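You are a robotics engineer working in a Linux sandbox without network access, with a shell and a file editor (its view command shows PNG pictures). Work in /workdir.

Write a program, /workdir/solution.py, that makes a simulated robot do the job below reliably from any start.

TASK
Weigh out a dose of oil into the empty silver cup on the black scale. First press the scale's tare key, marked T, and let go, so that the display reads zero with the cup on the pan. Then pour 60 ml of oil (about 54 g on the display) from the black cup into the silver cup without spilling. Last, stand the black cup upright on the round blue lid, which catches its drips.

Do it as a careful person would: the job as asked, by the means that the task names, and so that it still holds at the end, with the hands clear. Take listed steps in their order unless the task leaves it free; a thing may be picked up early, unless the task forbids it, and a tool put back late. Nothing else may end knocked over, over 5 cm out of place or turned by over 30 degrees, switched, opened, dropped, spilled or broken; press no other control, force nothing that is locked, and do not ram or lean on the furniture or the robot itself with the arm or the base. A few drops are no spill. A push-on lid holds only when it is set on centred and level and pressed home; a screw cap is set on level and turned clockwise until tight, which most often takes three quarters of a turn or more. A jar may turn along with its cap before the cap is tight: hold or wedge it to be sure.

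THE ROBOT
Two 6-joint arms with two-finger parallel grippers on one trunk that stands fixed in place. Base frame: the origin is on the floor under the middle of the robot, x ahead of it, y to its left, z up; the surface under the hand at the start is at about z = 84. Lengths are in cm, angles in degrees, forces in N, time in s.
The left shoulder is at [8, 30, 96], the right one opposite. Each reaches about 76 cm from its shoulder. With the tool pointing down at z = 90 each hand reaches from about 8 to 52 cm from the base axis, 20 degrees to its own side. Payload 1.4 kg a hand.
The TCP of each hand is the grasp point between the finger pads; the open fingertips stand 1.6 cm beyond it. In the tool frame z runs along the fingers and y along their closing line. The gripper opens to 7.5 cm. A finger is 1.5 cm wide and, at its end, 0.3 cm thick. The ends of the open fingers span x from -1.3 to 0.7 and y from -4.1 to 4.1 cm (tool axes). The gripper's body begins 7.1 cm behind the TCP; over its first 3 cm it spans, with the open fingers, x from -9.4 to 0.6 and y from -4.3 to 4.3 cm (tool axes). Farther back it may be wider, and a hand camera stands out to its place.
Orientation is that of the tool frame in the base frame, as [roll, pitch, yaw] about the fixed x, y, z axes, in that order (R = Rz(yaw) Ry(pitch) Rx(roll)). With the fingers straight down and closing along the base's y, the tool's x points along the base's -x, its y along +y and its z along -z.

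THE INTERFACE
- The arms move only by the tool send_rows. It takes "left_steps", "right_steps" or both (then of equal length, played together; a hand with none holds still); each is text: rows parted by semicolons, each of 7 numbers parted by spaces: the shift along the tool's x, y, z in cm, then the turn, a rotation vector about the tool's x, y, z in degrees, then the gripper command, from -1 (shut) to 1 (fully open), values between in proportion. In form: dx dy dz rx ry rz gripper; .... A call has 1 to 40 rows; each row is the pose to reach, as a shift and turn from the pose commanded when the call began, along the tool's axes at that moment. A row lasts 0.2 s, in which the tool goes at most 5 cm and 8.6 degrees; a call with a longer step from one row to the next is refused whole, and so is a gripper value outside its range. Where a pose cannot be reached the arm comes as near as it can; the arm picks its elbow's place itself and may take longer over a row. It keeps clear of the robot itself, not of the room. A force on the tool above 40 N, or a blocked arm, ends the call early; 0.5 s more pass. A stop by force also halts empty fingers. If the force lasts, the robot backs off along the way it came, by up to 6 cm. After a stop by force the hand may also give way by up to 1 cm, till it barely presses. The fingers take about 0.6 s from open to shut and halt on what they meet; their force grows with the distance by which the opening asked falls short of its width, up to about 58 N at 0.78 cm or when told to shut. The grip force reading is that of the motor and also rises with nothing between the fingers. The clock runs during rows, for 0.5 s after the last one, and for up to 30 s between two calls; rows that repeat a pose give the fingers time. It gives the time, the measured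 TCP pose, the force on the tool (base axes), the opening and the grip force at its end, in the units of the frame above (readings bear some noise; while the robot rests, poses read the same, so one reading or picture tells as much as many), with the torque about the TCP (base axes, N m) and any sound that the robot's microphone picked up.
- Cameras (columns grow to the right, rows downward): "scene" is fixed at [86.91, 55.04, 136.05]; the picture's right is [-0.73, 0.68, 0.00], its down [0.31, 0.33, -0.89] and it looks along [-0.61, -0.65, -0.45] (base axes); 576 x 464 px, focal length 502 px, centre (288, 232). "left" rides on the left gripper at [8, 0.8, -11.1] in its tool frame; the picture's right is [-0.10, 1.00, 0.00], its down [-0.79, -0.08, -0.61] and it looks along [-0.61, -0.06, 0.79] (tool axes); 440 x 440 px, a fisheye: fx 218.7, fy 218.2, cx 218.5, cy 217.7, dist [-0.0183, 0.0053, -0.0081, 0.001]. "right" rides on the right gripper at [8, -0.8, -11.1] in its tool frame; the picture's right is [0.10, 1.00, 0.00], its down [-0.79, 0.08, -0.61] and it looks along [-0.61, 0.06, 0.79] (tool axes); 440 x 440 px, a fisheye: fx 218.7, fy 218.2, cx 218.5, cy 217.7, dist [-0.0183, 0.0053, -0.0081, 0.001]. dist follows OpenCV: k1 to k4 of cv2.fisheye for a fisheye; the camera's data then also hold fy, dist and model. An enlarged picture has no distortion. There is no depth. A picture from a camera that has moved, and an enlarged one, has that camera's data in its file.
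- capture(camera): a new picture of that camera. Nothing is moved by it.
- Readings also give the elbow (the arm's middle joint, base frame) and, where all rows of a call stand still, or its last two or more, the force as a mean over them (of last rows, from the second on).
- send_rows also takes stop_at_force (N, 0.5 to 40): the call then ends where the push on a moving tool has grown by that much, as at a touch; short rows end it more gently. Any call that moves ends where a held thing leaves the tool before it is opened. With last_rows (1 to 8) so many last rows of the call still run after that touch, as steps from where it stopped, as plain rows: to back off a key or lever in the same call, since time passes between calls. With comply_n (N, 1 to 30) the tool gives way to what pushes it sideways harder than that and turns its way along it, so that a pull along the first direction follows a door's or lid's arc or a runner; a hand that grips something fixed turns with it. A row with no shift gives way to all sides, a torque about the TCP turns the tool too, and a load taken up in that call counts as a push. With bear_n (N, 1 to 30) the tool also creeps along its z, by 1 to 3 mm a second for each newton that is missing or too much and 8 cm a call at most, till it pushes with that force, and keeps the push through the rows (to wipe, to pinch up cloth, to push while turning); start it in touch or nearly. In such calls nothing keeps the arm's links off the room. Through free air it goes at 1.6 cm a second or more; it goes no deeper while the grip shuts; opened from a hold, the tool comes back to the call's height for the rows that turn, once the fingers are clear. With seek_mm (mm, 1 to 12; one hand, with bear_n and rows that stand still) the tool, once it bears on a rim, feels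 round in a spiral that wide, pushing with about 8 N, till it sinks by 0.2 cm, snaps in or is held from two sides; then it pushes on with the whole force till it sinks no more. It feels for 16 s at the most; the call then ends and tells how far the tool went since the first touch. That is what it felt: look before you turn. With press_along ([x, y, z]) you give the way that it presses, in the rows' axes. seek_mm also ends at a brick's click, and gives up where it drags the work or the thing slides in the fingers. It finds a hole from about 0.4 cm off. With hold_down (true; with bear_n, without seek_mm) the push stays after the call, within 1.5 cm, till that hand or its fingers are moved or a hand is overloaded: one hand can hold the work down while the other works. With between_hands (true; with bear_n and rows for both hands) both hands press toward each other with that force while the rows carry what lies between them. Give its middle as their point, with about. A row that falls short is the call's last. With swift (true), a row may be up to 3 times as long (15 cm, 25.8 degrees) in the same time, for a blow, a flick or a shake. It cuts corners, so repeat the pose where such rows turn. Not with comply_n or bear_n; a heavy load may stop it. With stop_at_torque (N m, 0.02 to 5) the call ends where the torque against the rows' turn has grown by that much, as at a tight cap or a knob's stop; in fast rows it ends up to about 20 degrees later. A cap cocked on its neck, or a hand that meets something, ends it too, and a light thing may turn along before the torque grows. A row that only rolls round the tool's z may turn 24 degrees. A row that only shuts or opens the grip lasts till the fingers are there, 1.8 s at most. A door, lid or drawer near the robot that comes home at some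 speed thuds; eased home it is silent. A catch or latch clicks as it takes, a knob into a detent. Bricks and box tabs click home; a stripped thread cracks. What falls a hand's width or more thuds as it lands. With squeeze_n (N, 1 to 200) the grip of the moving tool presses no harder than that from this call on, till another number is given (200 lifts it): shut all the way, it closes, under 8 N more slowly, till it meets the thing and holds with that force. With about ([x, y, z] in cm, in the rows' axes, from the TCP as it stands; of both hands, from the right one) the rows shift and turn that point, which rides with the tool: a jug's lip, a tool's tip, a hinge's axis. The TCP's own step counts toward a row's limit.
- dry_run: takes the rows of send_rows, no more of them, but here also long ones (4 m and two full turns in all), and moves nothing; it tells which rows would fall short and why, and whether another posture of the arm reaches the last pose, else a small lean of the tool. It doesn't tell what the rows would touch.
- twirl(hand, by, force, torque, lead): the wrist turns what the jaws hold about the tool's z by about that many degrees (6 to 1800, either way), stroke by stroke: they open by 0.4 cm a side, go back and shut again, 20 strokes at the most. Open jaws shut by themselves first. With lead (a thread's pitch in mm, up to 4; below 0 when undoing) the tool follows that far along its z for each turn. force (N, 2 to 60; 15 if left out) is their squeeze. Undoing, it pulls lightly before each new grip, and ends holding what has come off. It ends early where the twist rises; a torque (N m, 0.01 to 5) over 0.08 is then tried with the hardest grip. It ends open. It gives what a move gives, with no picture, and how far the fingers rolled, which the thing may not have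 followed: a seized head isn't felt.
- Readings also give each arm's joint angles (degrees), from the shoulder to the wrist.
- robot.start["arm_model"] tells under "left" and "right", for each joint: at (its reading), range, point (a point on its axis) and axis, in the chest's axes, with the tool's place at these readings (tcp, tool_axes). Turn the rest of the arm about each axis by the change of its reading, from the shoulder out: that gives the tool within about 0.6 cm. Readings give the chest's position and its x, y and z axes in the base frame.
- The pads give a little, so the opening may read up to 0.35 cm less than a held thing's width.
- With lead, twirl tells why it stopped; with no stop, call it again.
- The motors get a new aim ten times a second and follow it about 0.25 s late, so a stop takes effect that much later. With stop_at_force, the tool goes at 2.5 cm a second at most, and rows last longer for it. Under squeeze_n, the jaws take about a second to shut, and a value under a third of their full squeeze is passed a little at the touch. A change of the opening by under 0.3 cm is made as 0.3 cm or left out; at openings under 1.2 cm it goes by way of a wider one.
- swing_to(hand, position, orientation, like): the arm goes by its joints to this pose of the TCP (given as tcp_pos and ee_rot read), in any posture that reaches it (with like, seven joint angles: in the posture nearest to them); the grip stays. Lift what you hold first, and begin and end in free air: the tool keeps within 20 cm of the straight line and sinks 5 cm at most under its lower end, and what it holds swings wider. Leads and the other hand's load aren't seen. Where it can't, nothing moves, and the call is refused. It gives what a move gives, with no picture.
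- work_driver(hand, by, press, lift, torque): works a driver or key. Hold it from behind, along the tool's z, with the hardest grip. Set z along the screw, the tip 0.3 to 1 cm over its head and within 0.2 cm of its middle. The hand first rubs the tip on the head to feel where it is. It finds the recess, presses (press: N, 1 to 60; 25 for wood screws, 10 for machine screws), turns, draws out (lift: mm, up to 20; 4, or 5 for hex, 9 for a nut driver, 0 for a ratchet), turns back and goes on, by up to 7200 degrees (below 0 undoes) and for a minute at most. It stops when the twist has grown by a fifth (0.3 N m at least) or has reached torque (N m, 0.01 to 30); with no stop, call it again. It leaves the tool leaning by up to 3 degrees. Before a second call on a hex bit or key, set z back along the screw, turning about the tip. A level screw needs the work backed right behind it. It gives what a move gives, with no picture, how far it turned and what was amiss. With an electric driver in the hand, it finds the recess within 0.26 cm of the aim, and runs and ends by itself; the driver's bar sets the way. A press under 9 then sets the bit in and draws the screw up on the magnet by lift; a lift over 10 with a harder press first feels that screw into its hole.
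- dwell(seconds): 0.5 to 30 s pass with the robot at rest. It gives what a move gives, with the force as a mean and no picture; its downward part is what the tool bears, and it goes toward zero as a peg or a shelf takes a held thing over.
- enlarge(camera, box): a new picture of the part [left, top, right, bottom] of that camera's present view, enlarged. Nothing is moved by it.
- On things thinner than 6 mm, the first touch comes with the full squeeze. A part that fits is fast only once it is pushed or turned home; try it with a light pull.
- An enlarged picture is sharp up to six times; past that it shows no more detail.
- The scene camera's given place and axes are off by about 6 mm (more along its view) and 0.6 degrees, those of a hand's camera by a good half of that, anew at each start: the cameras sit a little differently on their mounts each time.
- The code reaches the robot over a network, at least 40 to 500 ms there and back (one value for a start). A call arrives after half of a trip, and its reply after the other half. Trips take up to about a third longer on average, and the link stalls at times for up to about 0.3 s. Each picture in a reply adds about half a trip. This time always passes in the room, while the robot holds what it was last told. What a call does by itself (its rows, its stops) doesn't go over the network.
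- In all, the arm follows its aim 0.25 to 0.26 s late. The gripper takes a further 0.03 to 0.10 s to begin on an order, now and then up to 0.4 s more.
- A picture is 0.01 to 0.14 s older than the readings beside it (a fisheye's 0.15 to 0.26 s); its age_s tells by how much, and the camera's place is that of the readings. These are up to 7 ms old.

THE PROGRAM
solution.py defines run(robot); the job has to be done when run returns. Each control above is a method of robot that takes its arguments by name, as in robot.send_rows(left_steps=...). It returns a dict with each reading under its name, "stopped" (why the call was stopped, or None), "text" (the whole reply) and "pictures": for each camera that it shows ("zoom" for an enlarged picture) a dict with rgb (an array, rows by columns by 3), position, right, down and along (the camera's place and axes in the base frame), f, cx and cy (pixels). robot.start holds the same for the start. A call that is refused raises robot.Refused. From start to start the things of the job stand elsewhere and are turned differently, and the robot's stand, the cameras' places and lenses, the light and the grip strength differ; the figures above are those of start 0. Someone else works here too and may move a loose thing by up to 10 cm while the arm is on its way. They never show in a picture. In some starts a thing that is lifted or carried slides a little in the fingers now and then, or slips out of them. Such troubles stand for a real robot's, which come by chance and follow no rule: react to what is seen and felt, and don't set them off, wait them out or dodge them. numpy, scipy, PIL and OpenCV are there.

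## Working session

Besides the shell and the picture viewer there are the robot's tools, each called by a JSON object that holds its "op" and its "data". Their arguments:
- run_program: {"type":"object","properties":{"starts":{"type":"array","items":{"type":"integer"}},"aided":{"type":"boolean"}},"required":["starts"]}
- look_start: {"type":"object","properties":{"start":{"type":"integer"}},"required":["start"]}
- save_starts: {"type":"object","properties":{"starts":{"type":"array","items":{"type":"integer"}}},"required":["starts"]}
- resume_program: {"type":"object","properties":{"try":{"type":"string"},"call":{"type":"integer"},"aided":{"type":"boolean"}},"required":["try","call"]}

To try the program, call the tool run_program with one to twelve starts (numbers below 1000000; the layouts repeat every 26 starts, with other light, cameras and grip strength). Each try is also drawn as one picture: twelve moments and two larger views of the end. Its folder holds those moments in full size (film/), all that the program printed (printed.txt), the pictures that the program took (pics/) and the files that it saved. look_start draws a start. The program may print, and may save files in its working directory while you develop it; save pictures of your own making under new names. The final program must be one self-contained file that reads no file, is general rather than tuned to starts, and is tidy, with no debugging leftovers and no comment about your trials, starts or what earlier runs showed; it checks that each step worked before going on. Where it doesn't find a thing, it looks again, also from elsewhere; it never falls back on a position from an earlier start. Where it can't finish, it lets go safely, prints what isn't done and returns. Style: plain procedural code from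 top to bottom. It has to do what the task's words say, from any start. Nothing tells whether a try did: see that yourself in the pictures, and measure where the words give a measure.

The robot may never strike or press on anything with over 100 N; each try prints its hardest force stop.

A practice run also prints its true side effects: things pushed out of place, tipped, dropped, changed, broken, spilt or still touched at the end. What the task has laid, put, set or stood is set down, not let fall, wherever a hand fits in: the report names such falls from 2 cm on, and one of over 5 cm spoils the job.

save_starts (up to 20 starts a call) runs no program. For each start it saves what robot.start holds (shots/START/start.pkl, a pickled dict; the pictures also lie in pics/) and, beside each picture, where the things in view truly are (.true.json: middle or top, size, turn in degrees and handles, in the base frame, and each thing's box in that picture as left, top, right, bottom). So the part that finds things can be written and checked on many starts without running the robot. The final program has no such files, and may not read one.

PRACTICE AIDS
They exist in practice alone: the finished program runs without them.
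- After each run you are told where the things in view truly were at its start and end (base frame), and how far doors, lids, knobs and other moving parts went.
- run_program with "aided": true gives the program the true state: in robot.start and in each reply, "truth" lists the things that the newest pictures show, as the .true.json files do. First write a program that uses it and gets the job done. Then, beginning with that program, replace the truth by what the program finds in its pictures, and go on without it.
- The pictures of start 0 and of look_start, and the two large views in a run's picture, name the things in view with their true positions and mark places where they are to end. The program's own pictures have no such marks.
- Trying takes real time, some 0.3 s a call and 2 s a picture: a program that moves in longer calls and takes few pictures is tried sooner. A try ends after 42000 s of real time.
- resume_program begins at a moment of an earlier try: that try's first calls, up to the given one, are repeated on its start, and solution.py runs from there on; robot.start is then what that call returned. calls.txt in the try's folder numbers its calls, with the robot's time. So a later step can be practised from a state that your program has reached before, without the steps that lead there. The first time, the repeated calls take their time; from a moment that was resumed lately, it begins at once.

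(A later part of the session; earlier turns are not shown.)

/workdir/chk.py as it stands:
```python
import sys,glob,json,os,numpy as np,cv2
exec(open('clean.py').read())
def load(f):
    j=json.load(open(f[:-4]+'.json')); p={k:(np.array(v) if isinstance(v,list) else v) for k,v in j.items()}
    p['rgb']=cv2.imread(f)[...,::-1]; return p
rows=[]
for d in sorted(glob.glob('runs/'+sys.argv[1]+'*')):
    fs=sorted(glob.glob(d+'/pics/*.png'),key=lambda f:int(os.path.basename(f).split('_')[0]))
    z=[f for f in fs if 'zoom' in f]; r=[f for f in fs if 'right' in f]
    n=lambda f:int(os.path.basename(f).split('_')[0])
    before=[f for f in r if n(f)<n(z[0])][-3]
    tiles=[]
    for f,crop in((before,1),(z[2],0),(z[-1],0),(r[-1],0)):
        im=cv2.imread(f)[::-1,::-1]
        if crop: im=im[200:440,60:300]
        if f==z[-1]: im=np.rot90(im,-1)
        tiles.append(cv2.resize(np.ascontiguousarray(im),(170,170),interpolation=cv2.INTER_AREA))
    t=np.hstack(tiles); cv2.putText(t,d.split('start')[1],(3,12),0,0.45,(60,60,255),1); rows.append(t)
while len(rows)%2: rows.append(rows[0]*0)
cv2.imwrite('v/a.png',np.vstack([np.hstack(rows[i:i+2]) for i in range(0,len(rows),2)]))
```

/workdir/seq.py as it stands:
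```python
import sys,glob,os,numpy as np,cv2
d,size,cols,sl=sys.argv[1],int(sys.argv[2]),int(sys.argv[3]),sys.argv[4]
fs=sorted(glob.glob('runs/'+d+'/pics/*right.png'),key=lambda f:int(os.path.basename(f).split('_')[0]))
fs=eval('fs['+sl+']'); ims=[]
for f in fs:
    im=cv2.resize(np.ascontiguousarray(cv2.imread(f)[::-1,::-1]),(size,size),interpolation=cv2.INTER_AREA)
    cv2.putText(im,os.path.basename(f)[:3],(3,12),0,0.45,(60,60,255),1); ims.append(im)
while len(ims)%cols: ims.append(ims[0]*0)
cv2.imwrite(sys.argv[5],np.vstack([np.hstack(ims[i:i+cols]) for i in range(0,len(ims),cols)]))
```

{"op": "run_program", "data": {"starts": [397723,662118,213204,553936,45222,768569,134665,317786,400677,464307,32107,112359]}}

```text
start 397723: the program ran to its end; ended at 183 s after 184 calls; force stops 0; side effects: none; picture: runs/024_start397723/film.png
truly, at the start (base frame, cm): kitchen scale tare button middle [44.4, -17.5, 85.9], slid to -0.0 (shut 0.0, open 0.2); drip cup middle [38.4, 3.1, 88.0], turned 152.0 degrees; oil cup middle [54.8, -12.0, 89.3], turned 0.0 degrees; grease tub lid middle [60.0, 9.0, 84.6], turned 0.0 degrees; drill chart middle [44.0, 20.0, 84.0], its own corners [[37.2, 9.1, 84.0], [51.9, 9.9, 84.0], [50.8, 30.9, 84.0], [36.1, 30.1, 84.0]], 100% lying open; route card pasted on hardboard middle [60.0, -36.0, 84.2], turned -86.0 degrees; inspection bench middle drawer middle [50.0, 30.0, 68.2], slid to 0.0 (shut 0.0, open 38.0); counting scale middle [53.0, -12.0, 84.9], turned -90.0 degrees; inspection bench right drawer middle [50.0, -17.0, 68.2], slid to 0.0 (shut 0.0, open 38.0); clutch tester lever middle [66.0, 18.6, 95.4], turned to -0.0 degrees (shut 0.0, open 70.0); route card pasted on hardboard middle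 [60.0, -52.0, 84.2], turned -86.0 degrees; test report middle [44.5, -63.0, 84.0], its own corners [[36.7, -73.2, 84.0], [51.5, -73.8, 84.0], [52.3, -52.8, 84.0], [37.5, -52.2, 84.0]], 100% lying open; rubber stamp middle [75.0, -36.0, 87.9], turned -90.0 degrees; flange nut middle [78.2, -18.0, 85.2], turned -79.0 degrees; ink pad middle [77.0, -50.0, 84.7], turned -90.0 degrees; flange nut middle [78.2, -12.0, 85.2], turned -87.0 degrees
truly, at the end (base frame, cm): kitchen scale tare button middle [44.4, -17.5, 85.9], slid to -0.0 (shut 0.0, open 0.2); drip cup middle [59.9, 8.7, 89.2], turned 139.0 degrees; oil cup middle [54.8, -12.0, 89.3], turned 0.0 degrees; grease tub lid middle [60.0, 9.0, 84.6], turned 0.0 degrees; drill chart middle [44.0, 20.0, 84.0], its own corners [[37.2, 9.1, 84.0], [51.9, 9.9, 84.0], [50.8, 30.9, 84.0], [36.1, 30.1, 84.0]], 100% lying open; counting scale middle [53.0, -12.0, 84.9], turned -90.0 degrees; clutch tester lever middle [66.0, 18.6, 95.4], turned to -0.0 degrees (shut 0.0, open 70.0); flange nut middle [78.2, -6.0, 85.2], turned -70.0 degrees; inspection bench middle drawer middle [50.0, 30.0, 68.2], slid to 0.0 (shut 0.0, open 38.0); flange nut middle [78.2, -12.0, 85.2], turned -87.0 degrees; flange nut middle [78.2, -18.0, 85.2], turned -79.0 degrees; nut tray middle [81.0, -12.0, 86.0], turned -90.0 degrees; inspection bench right drawer middle [50.0, -17.0, 68.2], slid to 0.0 (shut 0.0, open 38.0); flange nut middle [83.8, -6.0, 85.2], turned -110.0 degrees
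truly, parts that move: kitchen scale tare button slides from 0 (shut) to 2 (open) mm: -0 at the start, -0 to 1 on the way, -0 at the end; inspection bench middle drawer slides from 0 (shut) to 380 (open) mm: 0 at the start, 0 to 0 on the way, 0 at the end; inspection bench right drawer slides from 0 (shut) to 380 (open) mm: 0 at the start, 0 to 0 on the way, 0 at the end; clutch tester lever turns from 0 (shut) to 70 (open) degrees: -0 at the start, -0 to -0 on the way, -0 at the end
Done: the display read 54 g.

start 662118: the program ran to its end; ended at 182 s after 185 calls; force stops 0; side effects: none; picture: runs/024_start662118/film.png
truly, at the start (base frame, cm): kitchen scale tare button middle [49.4, -17.5, 85.9], slid to -0.0 (shut 0.0, open 0.2); drip cup middle [48.8, 2.3, 88.0], turned 144.0 degrees; oil cup middle [59.8, -12.0, 89.3], turned 0.0 degrees; grease tub lid middle [65.0, 9.0, 84.6], turned 0.0 degrees; drill chart middle [49.0, 20.0, 84.0], its own corners [[42.2, 9.1, 84.0], [56.9, 9.9, 84.0], [55.8, 30.9, 84.0], [41.1, 30.1, 84.0]], 100% lying open; inspection bench middle drawer middle [55.0, 30.0, 68.2], slid to 0.0 (shut 0.0, open 38.0); counting scale middle [58.0, -12.0, 84.9], turned -90.0 degrees; route card pasted on hardboard middle [65.0, -36.0, 84.2], turned -86.0 degrees; inspection bench right drawer middle [55.0, -17.0, 68.2], slid to 0.0 (shut 0.0, open 38.0); route card pasted on hardboard middle [65.0, -52.0, 84.2], turned -86.0 degrees; clutch tester lever middle [71.0, 18.6, 95.4], turned to -0.0 degrees (shut 0.0, open 70.0); test report middle [49.5, -63.0, 84.0], its own corners [[41.7, -73.2, 84.0], [56.5, -73.8, 84.0], [57.3, -52.8, 84.0], [42.5, -52.2, 84.0]], 100% lying open; rubber stamp middle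 [80.0, -36.0, 87.9], turned -90.0 degrees
truly, at the end (base frame, cm): kitchen scale tare button middle [49.4, -17.5, 85.9], slid to -0.0 (shut 0.0, open 0.2); drip cup middle [65.0, 8.7, 89.2], turned 141.0 degrees; oil cup middle [59.8, -12.0, 89.3], turned 0.0 degrees; grease tub lid middle [65.0, 9.0, 84.6], turned 0.0 degrees; drill chart middle [49.0, 20.0, 84.0], its own corners [[42.2, 9.1, 84.0], [56.9, 9.9, 84.0], [55.8, 30.9, 84.0], [41.1, 30.1, 84.0]], 100% lying open; counting scale middle [58.0, -12.0, 84.9], turned -90.0 degrees; clutch tester lever middle [71.0, 18.6, 95.4], turned to -0.0 degrees (shut 0.0, open 70.0); inspection bench middle drawer middle [55.0, 30.0, 68.2], slid to 0.0 (shut 0.0, open 38.0); flange nut middle [83.2, -6.0, 85.2], turned -70.0 degrees; flange nut middle [83.2, -12.0, 85.2], turned -87.0 degrees
truly, parts that move: kitchen scale tare button slides from 0 (shut) to 2 (open) mm: -0 at the start, -0 to -0 on the way, -0 at the end; inspection bench middle drawer slides from 0 (shut) to 380 (open) mm: 0 at the start, 0 to 0 on the way, 0 at the end; inspection bench right drawer slides from 0 (shut) to 380 (open) mm: 0 at the start, 0 to 0 on the way, 0 at the end; clutch tester lever turns from 0 (shut) to 70 (open) degrees: -0 at the start, -0 to -0 on the way, -0 at the end
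Done: the display read 56 g.

start 213204: the program ran to its end; ended at 252 s after 195 calls; force stops 0; side effects: none; picture: runs/024_start213204/film.png
truly, at the start (base frame, cm): kitchen scale tare button middle [39.4, -17.5, 85.9], slid to -0.0 (shut 0.0, open 0.2); drip cup middle [35.1, 4.7, 88.0], turned -86.0 degrees; oil cup middle [49.8, -12.0, 89.3], turned 0.0 degrees; grease tub lid middle [55.0, 9.0, 84.6], turned 0.0 degrees; drill chart middle [39.0, 20.0, 84.0], its own corners [[32.2, 9.1, 84.0], [46.9, 9.9, 84.0], [45.8, 30.9, 84.0], [31.1, 30.1, 84.0]], 100% lying open; route card pasted on hardboard middle [55.0, -36.0, 84.2], turned -86.0 degrees; counting scale middle [48.0, -12.0, 84.9], turned -90.0 degrees; clutch tester lever middle [61.0, 18.6, 95.4], turned to -0.0 degrees (shut 0.0, open 70.0); route card pasted on hardboard middle [55.0, -52.0, 84.2], turned -86.0 degrees; rubber stamp middle [70.0, -36.0, 87.9], turned -90.0 degrees; test report middle [39.5, -63.0, 84.0], its own corners [[31.7, -73.2, 84.0], [46.5, -73.8, 84.0], [47.3, -52.8, 84.0], [32.5, -52.2, 84.0]], 100% lying open; flange nut middle [73.2, -18.0, 85.2], turned -79.0 degrees; flange nut middle [73.2, -12.0, 85.2], turned -87.0 degrees; ink pad middle [72.0, -50.0, 84.7], turned -90.0 degrees; nut tray middle [76.0, -12.0, 86.0], turned -90.0 degrees; flange nut middle [78.8, -18.0, 85.2], turned -78.0 degrees
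truly, at the end (base frame, cm): kitchen scale tare button middle [39.4, -17.5, 85.9], slid to -0.0 (shut 0.0, open 0.2); drip cup middle [55.2, 9.2, 89.2], turned -91.0 degrees; oil cup middle [49.8, -12.0, 89.3], turned 0.0 degrees; grease tub lid middle [55.0, 9.0, 84.6], turned 0.0 degrees; drill chart middle [39.0, 20.0, 84.0], its own corners [[32.2, 9.1, 84.0], [46.9, 9.9, 84.0], [45.8, 30.9, 84.0], [31.1, 30.1, 84.0]], 100% lying open; counting scale middle [48.0, -12.0, 84.9], turned -90.0 degrees; clutch tester lever middle [61.0, 18.6, 95.4], turned to -0.0 degrees (shut 0.0, open 70.0); flange nut middle [73.2, -6.0, 85.2], turned -70.0 degrees; flange nut middle [73.2, -12.0, 85.2], turned -87.0 degrees; flange nut middle [73.2, -18.0, 85.2], turned -79.0 degrees; nut tray middle [76.0, -12.0, 86.0], turned -90.0 degrees; flange nut middle [78.8, -6.0, 85.2], turned -110.0 degrees; flange nut middle [78.8, -12.0, 85.2], turned -92.0 degrees
truly, parts that move: kitchen scale tare button slides from 0 (shut) to 2 (open) mm: -0 at the start, -0 to 0.3 on the way, -0 at the end; clutch tester lever turns from 0 (shut) to 70 (open) degrees: -0 at the start, -0 to -0 on the way, -0 at the end; inspection bench middle drawer slides from 0 (shut) to 380 (open) mm: 0 at the start, 0 to 0 on the way, 0 at the end; inspection bench right drawer slides from 0 (shut) to 380 (open) mm: 0 at the start, 0 to 0 on the way, 0 at the end
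Done: the display read 55 g.

start 553936: the program ran to its end; ended at 185 s after 191 calls; force stops 0; side effects: none; picture: runs/024_start553936/film.png
truly, at the start (base frame, cm): kitchen scale tare button middle [49.4, -17.5, 85.9], slid to -0.0 (shut 0.0, open 0.2); drip cup middle [42.1, 4.8, 88.0], turned 28.0 degrees; oil cup middle [59.8, -12.0, 89.3], turned 0.0 degrees; grease tub lid middle [65.0, 9.0, 84.6], turned 0.0 degrees; drill chart middle [49.0, 20.0, 84.0], its own corners [[42.2, 9.1, 84.0], [56.9, 9.9, 84.0], [55.8, 30.9, 84.0], [41.1, 30.1, 84.0]], 100% lying open; inspection bench middle drawer middle [55.0, 30.0, 68.2], slid to 0.0 (shut 0.0, open 38.0); counting scale middle [58.0, -12.0, 84.9], turned -90.0 degrees; route card pasted on hardboard middle [65.0, -36.0, 84.2], turned -86.0 degrees; inspection bench right drawer middle [55.0, -17.0, 68.2], slid to 0.0 (shut 0.0, open 38.0); route card pasted on hardboard middle [65.0, -52.0, 84.2], turned -86.0 degrees; clutch tester lever middle [71.0, 18.6, 95.4], turned to -0.0 degrees (shut 0.0, open 70.0); test report middle [49.5, -63.0, 84.0], its own corners [[41.7, -73.2, 84.0], [56.5, -73.8, 84.0], [57.3, -52.8, 84.0], [42.5, -52.2, 84.0]], 100% lying open; rubber stamp middle [80.0, -36.0, 87.9], turned -90.0 degrees
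truly, at the end (base frame, cm): kitchen scale tare button middle [49.4, -17.5, 85.9], slid to -0.0 (shut 0.0, open 0.2); drip cup middle [65.3, 9.0, 89.2], turned 19.0 degrees; oil cup middle [59.8, -12.0, 89.3], turned 0.0 degrees; grease tub lid middle [65.0, 9.0, 84.6], turned 0.0 degrees; drill chart middle [49.0, 20.0, 84.0], its own corners [[42.2, 9.1, 84.0], [56.9, 9.9, 84.0], [55.8, 30.9, 84.0], [41.1, 30.1, 84.0]], 100% lying open; counting scale middle [58.0, -12.0, 84.9], turned -90.0 degrees; clutch tester lever middle [71.0, 18.6, 95.4], turned to -0.0 degrees (shut 0.0, open 70.0); inspection bench middle drawer middle [55.0, 30.0, 68.2], slid to 0.0 (shut 0.0, open 38.0); flange nut middle [83.2, -6.0, 85.2], turned -70.0 degrees
truly, parts that move: kitchen scale tare button slides from 0 (shut) to 2 (open) mm: -0 at the start, -0 to 0.2 on the way, -0 at the end; inspection bench middle drawer slides from 0 (shut) to 380 (open) mm: 0 at the start, 0 to 0 on the way, 0 at the end; inspection bench right drawer slides from 0 (shut) to 380 (open) mm: 0 at the start, 0 to 0 on the way, 0 at the end; clutch tester lever turns from 0 (shut) to 70 (open) degrees: -0 at the start, -0 to -0 on the way, -0 at the end
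Done: the display read 54 g.

start 45222: the program ran to its end; ended at 172 s after 163 calls; force stops 0; side effects: none; picture: runs/024_start45222/film.png
truly, at the start (base frame, cm): kitchen scale tare button middle [49.4, -22.5, 85.9], slid to -0.0 (shut 0.0, open 0.2); drip cup middle [52.6, -2.2, 88.0], turned -7.0 degrees; oil cup middle [59.8, -17.0, 89.3], turned 0.0 degrees; grease tub lid middle [65.0, 4.0, 84.6], turned 0.0 degrees; drill chart middle [49.0, 15.0, 84.0], its own corners [[42.2, 4.1, 84.0], [56.9, 4.9, 84.0], [55.8, 25.9, 84.0], [41.1, 25.1, 84.0]], 100% lying open; counting scale middle [58.0, -17.0, 84.9], turned -90.0 degrees; inspection bench middle drawer middle [55.0, 25.0, 68.2], slid to 0.0 (shut 0.0, open 38.0); inspection bench right drawer middle [55.0, -22.0, 68.2], slid to 0.0 (shut 0.0, open 38.0); route card pasted on hardboard middle [65.0, -41.0, 84.2], turned -86.0 degrees; clutch tester lever middle [71.0, 13.6, 95.4], turned to -0.0 degrees (shut 0.0, open 70.0); route card pasted on hardboard middle [65.0, -57.0, 84.2], turned -86.0 degrees; test report middle [49.5, -68.0, 84.0], its own corners [[41.7, -78.2, 84.0], [56.5, -78.8, 84.0], [57.3, -57.8, 84.0], [42.5, -57.2, 84.0]], 100% lying open; rubber stamp middle [80.0, -41.0, 87.9], turned -90.0 degrees; short gas spring middle [48.0, 71.0, 87.0], turned -90.0 degrees; second short gas spring rod middle [48.0, 71.0, 90.5], slid to -0.0 (shut 0.0, open 1.8)
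truly, at the end (base frame, cm): kitchen scale tare button middle [49.4, -22.5, 85.9], slid to -0.0 (shut 0.0, open 0.2); drip cup middle [66.0, 4.8, 89.2], turned -17.0 degrees; oil cup middle [59.8, -17.0, 89.3], turned 0.0 degrees; grease tub lid middle [65.2, 4.1, 84.6], turned 0.0 degrees; counting scale middle [58.0, -17.0, 84.9], turned -90.0 degrees; drill chart middle [49.0, 15.0, 84.0], its own corners [[42.2, 4.1, 84.0], [56.9, 4.9, 84.0], [55.8, 25.9, 84.0], [41.1, 25.1, 84.0]], 100% lying open; clutch tester lever middle [71.0, 13.6, 95.4], turned to -0.0 degrees (shut 0.0, open 70.0); inspection bench middle drawer middle [55.0, 25.0, 68.2], slid to 0.0 (shut 0.0, open 38.0)
truly, parts that move: kitchen scale tare button slides from 0 (shut) to 2 (open) mm: -0 at the start, -0 to -0 on the way, -0 at the end; inspection bench middle drawer slides from 0 (shut) to 380 (open) mm: 0 at the start, 0 to 0 on the way, 0 at the end; inspection bench right drawer slides from 0 (shut) to 380 (open) mm: 0 at the start, 0 to 0 on the way, 0 at the end; clutch tester lever turns from 0 (shut) to 70 (open) degrees: -0 at the start, -0 to -0 on the way, -0 at the end; second short gas spring rod slides from 0 (shut) to 18 (open) mm: -0 at the start, -0 to -0 on the way, -0 at the end
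Done: the display read 54 g.

start 768569: the program ran to its end; ended at 181 s after 178 calls; force stops 0; side effects: none; picture: runs/024_start768569/film.png
truly, at the start (base frame, cm): kitchen scale tare button middle [49.4, -22.5, 85.9], slid to -0.0 (shut 0.0, open 0.2); drip cup middle [50.8, -2.9, 88.0], turned 145.0 degrees; oil cup middle [59.8, -17.0, 89.3], turned 0.0 degrees; grease tub lid middle [65.0, 4.0, 84.6], turned 0.0 degrees; drill chart middle [49.0, 15.0, 84.0], its own corners [[42.2, 4.1, 84.0], [56.9, 4.9, 84.0], [55.8, 25.9, 84.0], [41.1, 25.1, 84.0]], 100% lying open; counting scale middle [58.0, -17.0, 84.9], turned -90.0 degrees; inspection bench middle drawer middle [55.0, 25.0, 68.2], slid to 0.0 (shut 0.0, open 38.0); inspection bench right drawer middle [55.0, -22.0, 68.2], slid to 0.0 (shut 0.0, open 38.0); route card pasted on hardboard middle [65.0, -41.0, 84.2], turned -86.0 degrees; clutch tester lever middle [71.0, 13.6, 95.4], turned to -0.0 degrees (shut 0.0, open 70.0); route card pasted on hardboard middle [65.0, -57.0, 84.2], turned -86.0 degrees; test report middle [49.5, -68.0, 84.0], its own corners [[41.7, -78.2, 84.0], [56.5, -78.8, 84.0], [57.3, -57.8, 84.0], [42.5, -57.2, 84.0]], 100% lying open; rubber stamp middle [80.0, -41.0, 87.9], turned -90.0 degrees; short gas spring middle [48.0, 71.0, 87.0], turned -90.0 degrees; flange nut middle [83.2, -23.0, 85.2], turned -79.0 degrees
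truly, at the end (base frame, cm): kitchen scale tare button middle [49.4, -22.5, 85.9], slid to -0.0 (shut 0.0, open 0.2); drip cup middle [65.6, 4.5, 89.2], turned 138.0 degrees; oil cup middle [59.8, -17.0, 89.3], turned 0.0 degrees; grease tub lid middle [65.0, 4.0, 84.6], turned 0.0 degrees; counting scale middle [58.0, -17.0, 84.9], turned -90.0 degrees; drill chart middle [49.0, 15.0, 84.0], its own corners [[42.2, 4.1, 84.0], [56.9, 4.9, 84.0], [55.8, 25.9, 84.0], [41.1, 25.1, 84.0]], 100% lying open; clutch tester lever middle [71.0, 13.6, 95.4], turned to -0.0 degrees (shut 0.0, open 70.0); inspection bench middle drawer middle [55.0, 25.0, 68.2], slid to 0.0 (shut 0.0, open 38.0); flange nut middle [83.2, -11.0, 85.2], turned -70.0 degrees
truly, parts that move: kitchen scale tare button slides from 0 (shut) to 2 (open) mm: -0 at the start, -0 to 0.1 on the way, -0 at the end; inspection bench middle drawer slides from 0 (shut) to 380 (open) mm: 0 at the start, 0 to 0 on the way, 0 at the end; inspection bench right drawer slides from 0 (shut) to 380 (open) mm: 0 at the start, 0 to 0 on the way, 0 at the end; clutch tester lever turns from 0 (shut) to 70 (open) degrees: -0 at the start, -0 to -0 on the way, -0 at the end
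Done: the display read 56 g.

start 134665: the program ran to its end; ended at 209 s after 181 calls; force stops 0; side effects: none; picture: runs/024_start134665/film.png
truly, at the start (base frame, cm): kitchen scale tare button middle [49.4, -22.5, 85.9], slid to -0.0 (shut 0.0, open 0.2); drip cup middle [50.9, -0.4, 88.0], turned 70.0 degrees; oil cup middle [59.8, -17.0, 89.3], turned 0.0 degrees; grease tub lid middle [65.0, 4.0, 84.6], turned 0.0 degrees; drill chart middle [49.0, 15.0, 84.0], its own corners [[42.2, 4.1, 84.0], [56.9, 4.9, 84.0], [55.8, 25.9, 84.0], [41.1, 25.1, 84.0]], 100% lying open; counting scale middle [58.0, -17.0, 84.9], turned -90.0 degrees; inspection bench middle drawer middle [55.0, 25.0, 68.2], slid to 0.0 (shut 0.0, open 38.0); inspection bench right drawer middle [55.0, -22.0, 68.2], slid to 0.0 (shut 0.0, open 38.0); route card pasted on hardboard middle [65.0, -41.0, 84.2], turned -86.0 degrees; clutch tester lever middle [71.0, 13.6, 95.4], turned to -0.0 degrees (shut 0.0, open 70.0); route card pasted on hardboard middle [65.0, -57.0, 84.2], turned -86.0 degrees; test report middle [49.5, -68.0, 84.0], its own corners [[41.7, -78.2, 84.0], [56.5, -78.8, 84.0], [57.3, -57.8, 84.0], [42.5, -57.2, 84.0]], 100% lying open; rubber stamp middle [80.0, -41.0, 87.9], turned -90.0 degrees; short gas spring middle [48.0, 71.0, 87.0], turned -90.0 degrees; second short gas spring rod middle [48.0, 71.0, 90.5], slid to -0.0 (shut 0.0, open 1.8)
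truly, at the end (base frame, cm): kitchen scale tare button middle [49.4, -22.5, 85.9], slid to -0.0 (shut 0.0, open 0.2); drip cup middle [65.1, 4.0, 89.2], turned 60.0 degrees; oil cup middle [59.8, -17.0, 89.3], turned 0.0 degrees; grease tub lid middle [65.0, 4.0, 84.6], turned 0.0 degrees; counting scale middle [58.0, -17.0, 84.9], turned -90.0 degrees; drill chart middle [49.0, 15.0, 84.0], its own corners [[42.2, 4.1, 84.0], [56.9, 4.9, 84.0], [55.8, 25.9, 84.0], [41.1, 25.1, 84.0]], 100% lying open; clutch tester lever middle [71.0, 13.6, 95.4], turned to -0.0 degrees (shut 0.0, open 70.0); flange nut middle [83.2, -11.0, 85.2], turned -70.0 degrees; flange nut middle [83.2, -17.0, 85.2], turned -87.0 degrees
truly, parts that move: kitchen scale tare button slides from 0 (shut) to 2 (open) mm: -0 at the start, -0 to -0 on the way, -0 at the end; inspection bench middle drawer slides from 0 (shut) to 380 (open) mm: 0 at the start, 0 to 0 on the way, 0 at the end; inspection bench right drawer slides from 0 (shut) to 380 (open) mm: 0 at the start, 0 to 0 on the way, 0 at the end; clutch tester lever turns from 0 (shut) to 70 (open) degrees: -0 at the start, -0 to -0 on the way, -0 at the end; second short gas spring rod slides from 0 (shut) to 18 (open) mm: -0 at the start, -0 to -0 on the way, -0 at the end
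Done: the display read 54 g.

start 317786: the program ran to its end; ended at 243 s after 175 calls; force stops 0; side effects: none; picture: runs/024_start317786/film.png
truly, at the start (base frame, cm): kitchen scale tare button middle [49.4, -17.5, 85.9], slid to -0.0 (shut 0.0, open 0.2); drip cup middle [42.2, 2.7, 88.0], turned -93.0 degrees; oil cup middle [59.8, -12.0, 89.3], turned 0.0 degrees; grease tub lid middle [65.0, 9.0, 84.6], turned 0.0 degrees; drill chart middle [49.0, 20.0, 84.0], its own corners [[42.2, 9.1, 84.0], [56.9, 9.9, 84.0], [55.8, 30.9, 84.0], [41.1, 30.1, 84.0]], 100% lying open; inspection bench middle drawer middle [55.0, 30.0, 68.2], slid to 0.0 (shut 0.0, open 38.0); counting scale middle [58.0, -12.0, 84.9], turned -90.0 degrees; route card pasted on hardboard middle [65.0, -36.0, 84.2], turned -86.0 degrees; inspection bench right drawer middle [55.0, -17.0, 68.2], slid to 0.0 (shut 0.0, open 38.0); clutch tester lever middle [71.0, 18.6, 95.4], turned to -0.0 degrees (shut 0.0, open 70.0); route card pasted on hardboard middle [65.0, -52.0, 84.2], turned -86.0 degrees; test report middle [49.5, -63.0, 84.0], its own corners [[41.7, -73.2, 84.0], [56.5, -73.8, 84.0], [57.3, -52.8, 84.0], [42.5, -52.2, 84.0]], 100% lying open; rubber stamp middle [80.0, -36.0, 87.9], turned -90.0 degrees
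truly, at the end (base frame, cm): kitchen scale tare button middle [49.4, -17.5, 85.9], slid to -0.0 (shut 0.0, open 0.2); drip cup middle [65.0, 9.1, 89.2], turned -98.0 degrees; oil cup middle [59.8, -12.0, 89.3], turned 0.0 degrees; grease tub lid middle [65.0, 9.0, 84.6], turned 0.0 degrees; drill chart middle [49.0, 20.0, 84.0], its own corners [[42.2, 9.1, 84.0], [56.9, 9.9, 84.0], [55.8, 30.9, 84.0], [41.1, 30.1, 84.0]], 100% lying open; counting scale middle [58.0, -12.0, 84.9], turned -90.0 degrees; clutch tester lever middle [71.0, 18.6, 95.4], turned to -0.0 degrees (shut 0.0, open 70.0); inspection bench middle drawer middle [55.0, 30.0, 68.2], slid to 0.0 (shut 0.0, open 38.0); flange nut middle [83.2, -6.0, 85.2], turned -70.0 degrees; flange nut middle [83.2, -12.0, 85.2], turned -87.0 degrees
truly, parts that move: kitchen scale tare button slides from 0 (shut) to 2 (open) mm: -0 at the start, -0 to -0 on the way, -0 at the end; inspection bench middle drawer slides from 0 (shut) to 380 (open) mm: 0 at the start, 0 to 0 on the way, 0 at the end; inspection bench right drawer slides from 0 (shut) to 380 (open) mm: 0 at the start, 0 to 0 on the way, 0 at the end; clutch tester lever turns from 0 (shut) to 70 (open) degrees: -0 at the start, -0 to -0 on the way, -0 at the end
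Done: the display read 54 g.

start 400677: the program ran to its end; ended at 223 s after 190 calls; force stops 0; side effects: none; picture: runs/024_start400677/film.png
truly, at the start (base frame, cm): kitchen scale tare button middle [44.4, -17.5, 85.9], slid to -0.0 (shut 0.0, open 0.2); drip cup middle [39.5, 4.9, 88.0], turned -11.0 degrees; oil cup middle [54.8, -12.0, 89.3], turned 0.0 degrees; grease tub lid middle [60.0, 9.0, 84.6], turned 0.0 degrees; drill chart middle [44.0, 20.0, 84.0], its own corners [[37.2, 9.1, 84.0], [51.9, 9.9, 84.0], [50.8, 30.9, 84.0], [36.1, 30.1, 84.0]], 100% lying open; route card pasted on hardboard middle [60.0, -36.0, 84.2], turned -86.0 degrees; counting scale middle [53.0, -12.0, 84.9], turned -90.0 degrees; inspection bench middle drawer middle [50.0, 30.0, 68.2], slid to 0.0 (shut 0.0, open 38.0); inspection bench right drawer middle [50.0, -17.0, 68.2], slid to 0.0 (shut 0.0, open 38.0); clutch tester lever middle [66.0, 18.6, 95.4], turned to -0.0 degrees (shut 0.0, open 70.0); route card pasted on hardboard middle [60.0, -52.0, 84.2], turned -86.0 degrees; test report middle [44.5, -63.0, 84.0], its own corners [[36.7, -73.2, 84.0], [51.5, -73.8, 84.0], [52.3, -52.8, 84.0], [37.5, -52.2, 84.0]], 100% lying open; rubber stamp middle [75.0, -36.0, 87.9], turned -90.0 degrees; flange nut middle [78.2, -18.0, 85.2], turned -79.0 degrees; ink pad middle [77.0, -50.0, 84.7], turned -90.0 degrees; flange nut middle [78.2, -12.0, 85.2], turned -87.0 degrees
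truly, at the end (base frame, cm): kitchen scale tare button middle [44.4, -17.5, 85.9], slid to -0.0 (shut 0.0, open 0.2); drip cup middle [60.4, 9.4, 89.2], turned -35.0 degrees; oil cup middle [54.8, -12.0, 89.3], turned 0.0 degrees; grease tub lid middle [60.1, 9.0, 84.6], turned 0.0 degrees; drill chart middle [44.0, 20.0, 84.0], its own corners [[37.2, 9.1, 84.0], [51.9, 9.9, 84.0], [50.8, 30.9, 84.0], [36.1, 30.1, 84.0]], 100% lying open; counting scale middle [53.0, -12.0, 84.9], turned -90.0 degrees; clutch tester lever middle [66.0, 18.6, 95.4], turned to -0.0 degrees (shut 0.0, open 70.0); flange nut middle [78.2, -6.0, 85.2], turned -70.0 degrees; flange nut middle [78.2, -12.0, 85.2], turned -87.0 degrees
truly, parts that move: kitchen scale tare button slides from 0 (shut) to 2 (open) mm: -0 at the start, -0 to -0 on the way, -0 at the end; inspection bench middle drawer slides from 0 (shut) to 380 (open) mm: 0 at the start, 0 to 0 on the way, 0 at the end; inspection bench right drawer slides from 0 (shut) to 380 (open) mm: 0 at the start, 0 to 0 on the way, 0 at the end; clutch tester lever turns from 0 (shut) to 70 (open) degrees: -0 at the start, -0 to -0 on the way, -0 at the end
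pour: the black cup slipped out of the fingers
Done: the display read 54 g.

start 464307: the program ran to its end; ended at 184 s after 172 calls; force stops 0; side effects: none; picture: runs/024_start464307/film.png
truly, at the start (base frame, cm): kitchen scale tare button middle [49.4, -17.5, 85.9], slid to -0.0 (shut 0.0, open 0.2); drip cup middle [44.7, 4.0, 88.0], turned 8.0 degrees; oil cup middle [59.8, -12.0, 89.3], turned 0.0 degrees; grease tub lid middle [65.0, 9.0, 84.6], turned 0.0 degrees; drill chart middle [49.0, 20.0, 84.0], its own corners [[42.2, 9.1, 84.0], [56.9, 9.9, 84.0], [55.8, 30.9, 84.0], [41.1, 30.1, 84.0]], 100% lying open; inspection bench middle drawer middle [55.0, 30.0, 68.2], slid to 0.0 (shut 0.0, open 38.0); counting scale middle [58.0, -12.0, 84.9], turned -90.0 degrees; route card pasted on hardboard middle [65.0, -36.0, 84.2], turned -86.0 degrees; inspection bench right drawer middle [55.0, -17.0, 68.2], slid to 0.0 (shut 0.0, open 38.0); route card pasted on hardboard middle [65.0, -52.0, 84.2], turned -86.0 degrees; clutch tester lever middle [71.0, 18.6, 95.4], turned to -0.0 degrees (shut 0.0, open 70.0); test report middle [49.5, -63.0, 84.0], its own corners [[41.7, -73.2, 84.0], [56.5, -73.8, 84.0], [57.3, -52.8, 84.0], [42.5, -52.2, 84.0]], 100% lying open; rubber stamp middle [80.0, -36.0, 87.9], turned -90.0 degrees
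truly, at the end (base frame, cm): kitchen scale tare button middle [49.4, -17.5, 85.9], slid to -0.0 (shut 0.0, open 0.2); drip cup middle [65.4, 9.2, 89.2], turned 0.0 degrees; oil cup middle [59.8, -12.0, 89.3], turned 0.0 degrees; grease tub lid middle [65.0, 9.0, 84.6], turned 0.0 degrees; counting scale middle [58.0, -12.0, 84.9], turned -90.0 degrees; drill chart middle [49.0, 20.0, 84.0], its own corners [[42.2, 9.1, 84.0], [56.9, 9.9, 84.0], [55.8, 30.9, 84.0], [41.1, 30.1, 84.0]], 100% lying open; clutch tester lever middle [71.0, 18.6, 95.4], turned to -0.0 degrees (shut 0.0, open 70.0); inspection bench right drawer middle [55.0, -17.0, 68.2], slid to 0.0 (shut 0.0, open 38.0); inspection bench middle drawer middle [55.0, 30.0, 68.2], slid to 0.0 (shut 0.0, open 38.0); flange nut middle [83.2, -6.0, 85.2], turned -70.0 degrees; route card pasted on hardboard middle [65.0, -36.0, 84.2], turned -86.0 degrees; flange nut middle [83.2, -12.0, 85.2], turned -87.0 degrees
truly, parts that move: kitchen scale tare button slides from 0 (shut) to 2 (open) mm: -0 at the start, -0 to 0.5 on the way, -0 at the end; inspection bench middle drawer slides from 0 (shut) to 380 (open) mm: 0 at the start, 0 to 0 on the way, 0 at the end; inspection bench right drawer slides from 0 (shut) to 380 (open) mm: 0 at the start, 0 to 0 on the way, 0 at the end; clutch tester lever turns from 0 (shut) to 70 (open) degrees: -0 at the start, -0 to -0 on the way, -0 at the end
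Done: the display read 53 g.

start 32107: the program ran to its end; ended at 187 s after 184 calls; force stops 0; side effects: none; picture: runs/024_start32107/film.png
truly, at the start (base frame, cm): kitchen scale tare button middle [49.4, -12.5, 85.9], slid to -0.0 (shut 0.0, open 0.2); drip cup middle [44.8, 7.2, 88.0], turned 155.0 degrees; oil cup middle [59.8, -7.0, 89.3], turned 0.0 degrees; grease tub lid middle [65.0, 14.0, 84.6], turned 0.0 degrees; drill chart middle [49.0, 25.0, 84.0], its own corners [[42.2, 14.1, 84.0], [56.9, 14.9, 84.0], [55.8, 35.9, 84.0], [41.1, 35.1, 84.0]], 100% lying open; inspection bench middle drawer middle [55.0, 35.0, 68.2], slid to 0.0 (shut 0.0, open 38.0); route card pasted on hardboard middle [65.0, -31.0, 84.2], turned -86.0 degrees; test report middle [49.5, -58.0, 84.0], its own corners [[41.7, -68.2, 84.0], [56.5, -68.8, 84.0], [57.3, -47.8, 84.0], [42.5, -47.2, 84.0]], 100% lying open; counting scale middle [58.0, -7.0, 84.9], turned -90.0 degrees; route card pasted on hardboard middle [65.0, -47.0, 84.2], turned -86.0 degrees; inspection bench right drawer middle [55.0, -12.0, 68.2], slid to 0.0 (shut 0.0, open 38.0); clutch tester lever middle [71.0, 23.6, 95.4], turned to -0.0 degrees (shut 0.0, open 70.0); rubber stamp middle [80.0, -31.0, 87.9], turned -90.0 degrees
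truly, at the end (base frame, cm): kitchen scale tare button middle [49.4, -12.5, 85.9], slid to -0.0 (shut 0.0, open 0.2); drip cup middle [63.6, 12.9, 89.2], turned 148.0 degrees; oil cup middle [59.8, -7.0, 89.3], turned 0.0 degrees; grease tub lid middle [65.0, 14.0, 84.6], turned 0.0 degrees; drill chart middle [49.0, 25.0, 84.0], its own corners [[42.2, 14.1, 84.0], [56.9, 14.9, 84.0], [55.8, 35.9, 84.0], [41.1, 35.1, 84.0]], 100% lying open; counting scale middle [58.0, -7.0, 84.9], turned -90.0 degrees; clutch tester lever middle [71.0, 23.6, 95.4], turned to -0.0 degrees (shut 0.0, open 70.0); inspection bench middle drawer middle [55.0, 35.0, 68.2], slid to 0.0 (shut 0.0, open 38.0); route card pasted on hardboard middle [65.0, -31.0, 84.2], turned -86.0 degrees; flange nut middle [83.2, -1.0, 85.2], turned -70.0 degrees
truly, parts that move: kitchen scale tare button slides from 0 (shut) to 2 (open) mm: -0 at the start, -0 to -0 on the way, -0 at the end; inspection bench middle drawer slides from 0 (shut) to 380 (open) mm: 0 at the start, 0 to 0 on the way, 0 at the end; inspection bench right drawer slides from 0 (shut) to 380 (open) mm: 0 at the start, 0 to 0 on the way, 0 at the end; clutch tester lever turns from 0 (shut) to 70 (open) degrees: -0 at the start, -0 to -0 on the way, -0 at the end
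Done: the display read 53 g.

start 112359: the program ran to its end; ended at 179 s after 181 calls; force stops 0; side effects: none; picture: runs/024_start112359/film.png
truly, at the start (base frame, cm): kitchen scale tare button middle [39.4, -22.5, 85.9], slid to -0.0 (shut 0.0, open 0.2); drip cup middle [31.0, -6.0, 88.0], turned 179.0 degrees; oil cup middle [49.8, -17.0, 89.3], turned 0.0 degrees; grease tub lid middle [55.0, 4.0, 84.6], turned 0.0 degrees; drill chart middle [39.0, 15.0, 84.0], its own corners [[32.2, 4.1, 84.0], [46.9, 4.9, 84.0], [45.8, 25.9, 84.0], [31.1, 25.1, 84.0]], 100% lying open; counting scale middle [48.0, -17.0, 84.9], turned -90.0 degrees; route card pasted on hardboard middle [55.0, -41.0, 84.2], turned -86.0 degrees; inspection bench middle drawer middle [45.0, 25.0, 68.2], slid to 0.0 (shut 0.0, open 38.0); inspection bench right drawer middle [45.0, -22.0, 68.2], slid to 0.0 (shut 0.0, open 38.0); clutch tester lever middle [61.0, 13.6, 95.4], turned to -0.0 degrees (shut 0.0, open 70.0); route card pasted on hardboard middle [55.0, -57.0, 84.2], turned -86.0 degrees; rubber stamp middle [70.0, -41.0, 87.9], turned -90.0 degrees; flange nut middle [73.2, -23.0, 85.2], turned -79.0 degrees; flange nut middle [73.2, -17.0, 85.2], turned -87.0 degrees; test report middle [39.5, -68.0, 84.0], its own corners [[31.7, -78.2, 84.0], [46.5, -78.8, 84.0], [47.3, -57.8, 84.0], [32.5, -57.2, 84.0]], 100% lying open; flange nut middle [73.2, -11.0, 85.2], turned -70.0 degrees
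truly, at the end (base frame, cm): kitchen scale tare button middle [39.4, -22.5, 85.9], slid to -0.0 (shut 0.0, open 0.2); drip cup middle [55.0, 3.9, 89.2], turned 155.0 degrees; oil cup middle [49.8, -17.0, 89.3], turned 0.0 degrees; grease tub lid middle [55.0, 4.0, 84.6], turned 0.0 degrees; counting scale middle [48.0, -17.0, 84.9], turned -90.0 degrees; drill chart middle [39.0, 15.0, 84.0], its own corners [[32.2, 4.1, 84.0], [46.9, 4.9, 84.0], [45.8, 25.9, 84.0], [31.1, 25.1, 84.0]], 100% lying open; clutch tester lever middle [61.0, 13.6, 95.4], turned to -0.0 degrees (shut 0.0, open 70.0); flange nut middle [73.2, -11.0, 85.2], turned -70.0 degrees; inspection bench middle drawer middle [45.0, 25.0, 68.2], slid to 0.0 (shut 0.0, open 38.0); flange nut middle [73.2, -17.0, 85.2], turned -87.0 degrees; flange nut middle [73.2, -23.0, 85.2], turned -79.0 degrees; nut tray middle [76.0, -17.0, 86.0], turned -90.0 degrees; inspection bench right drawer middle [45.0, -22.0, 68.2], slid to 0.0 (shut 0.0, open 38.0); flange nut middle [78.8, -11.0, 85.2], turned -110.0 degrees; second short gas spring rod middle [38.0, 71.0, 90.5], slid to -0.0 (shut 0.0, open 1.8)
truly, parts that move: kitchen scale tare button slides from 0 (shut) to 2 (open) mm: -0 at the start, -0 to 0.5 on the way, -0 at the end; inspection bench middle drawer slides from 0 (shut) to 380 (open) mm: 0 at the start, 0 to 0 on the way, 0 at the end; inspection bench right drawer slides from 0 (shut) to 380 (open) mm: 0 at the start, 0 to 0 on the way, 0 at the end; clutch tester lever turns from 0 (shut) to 70 (open) degrees: -0 at the start, -0 to -0 on the way, -0 at the end; second short gas spring rod slides from 0 (shut) to 18 (open) mm: -0 at the start, -0 to -0 on the way, -0 at the end
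Done: the display read 54 g.
```

```bash
cd /workdir; cmp solution.py runs/024_start112359/solution.py && echo same; python3 chk.py 024
```

```text
same
```

View /workdir/v/a.png

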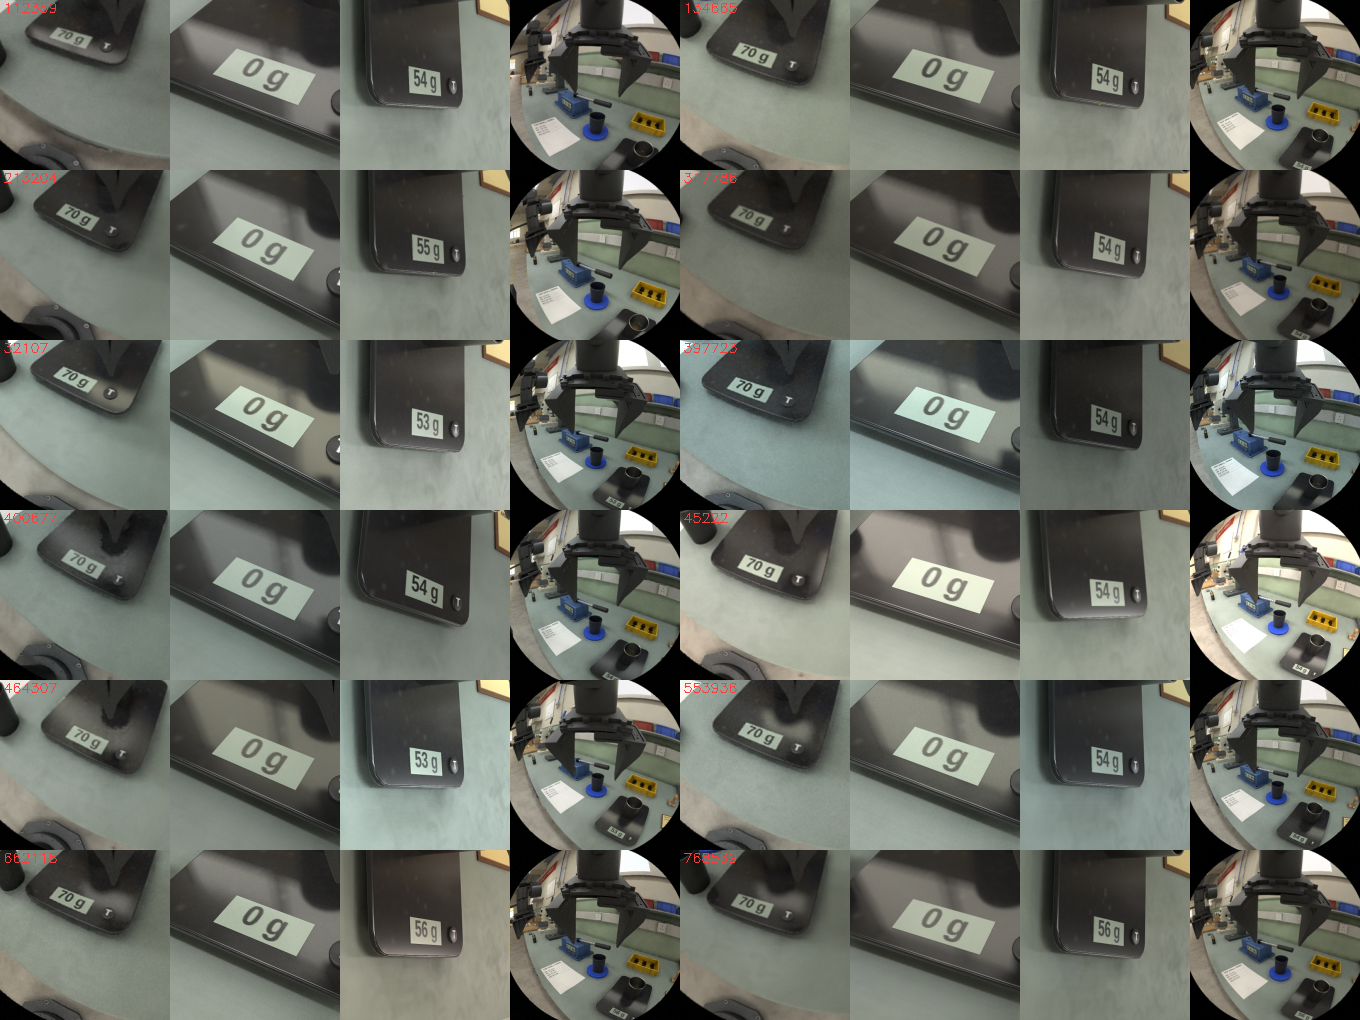

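```bash
cd /workdir; python3 seq.py 024_start400677 200 5 7:17 v/b.png; rm -f passed_020.py; cmp solution.py clean.py && echo final
```

```text
final
```

View /workdir/v/b.png

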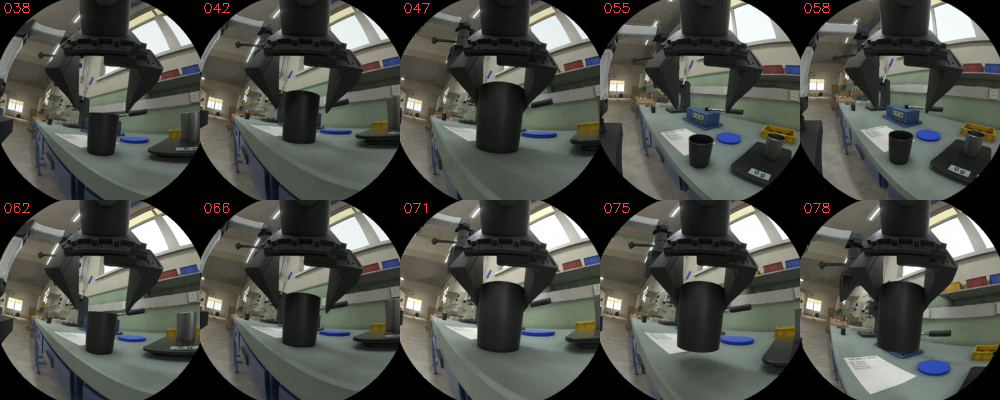

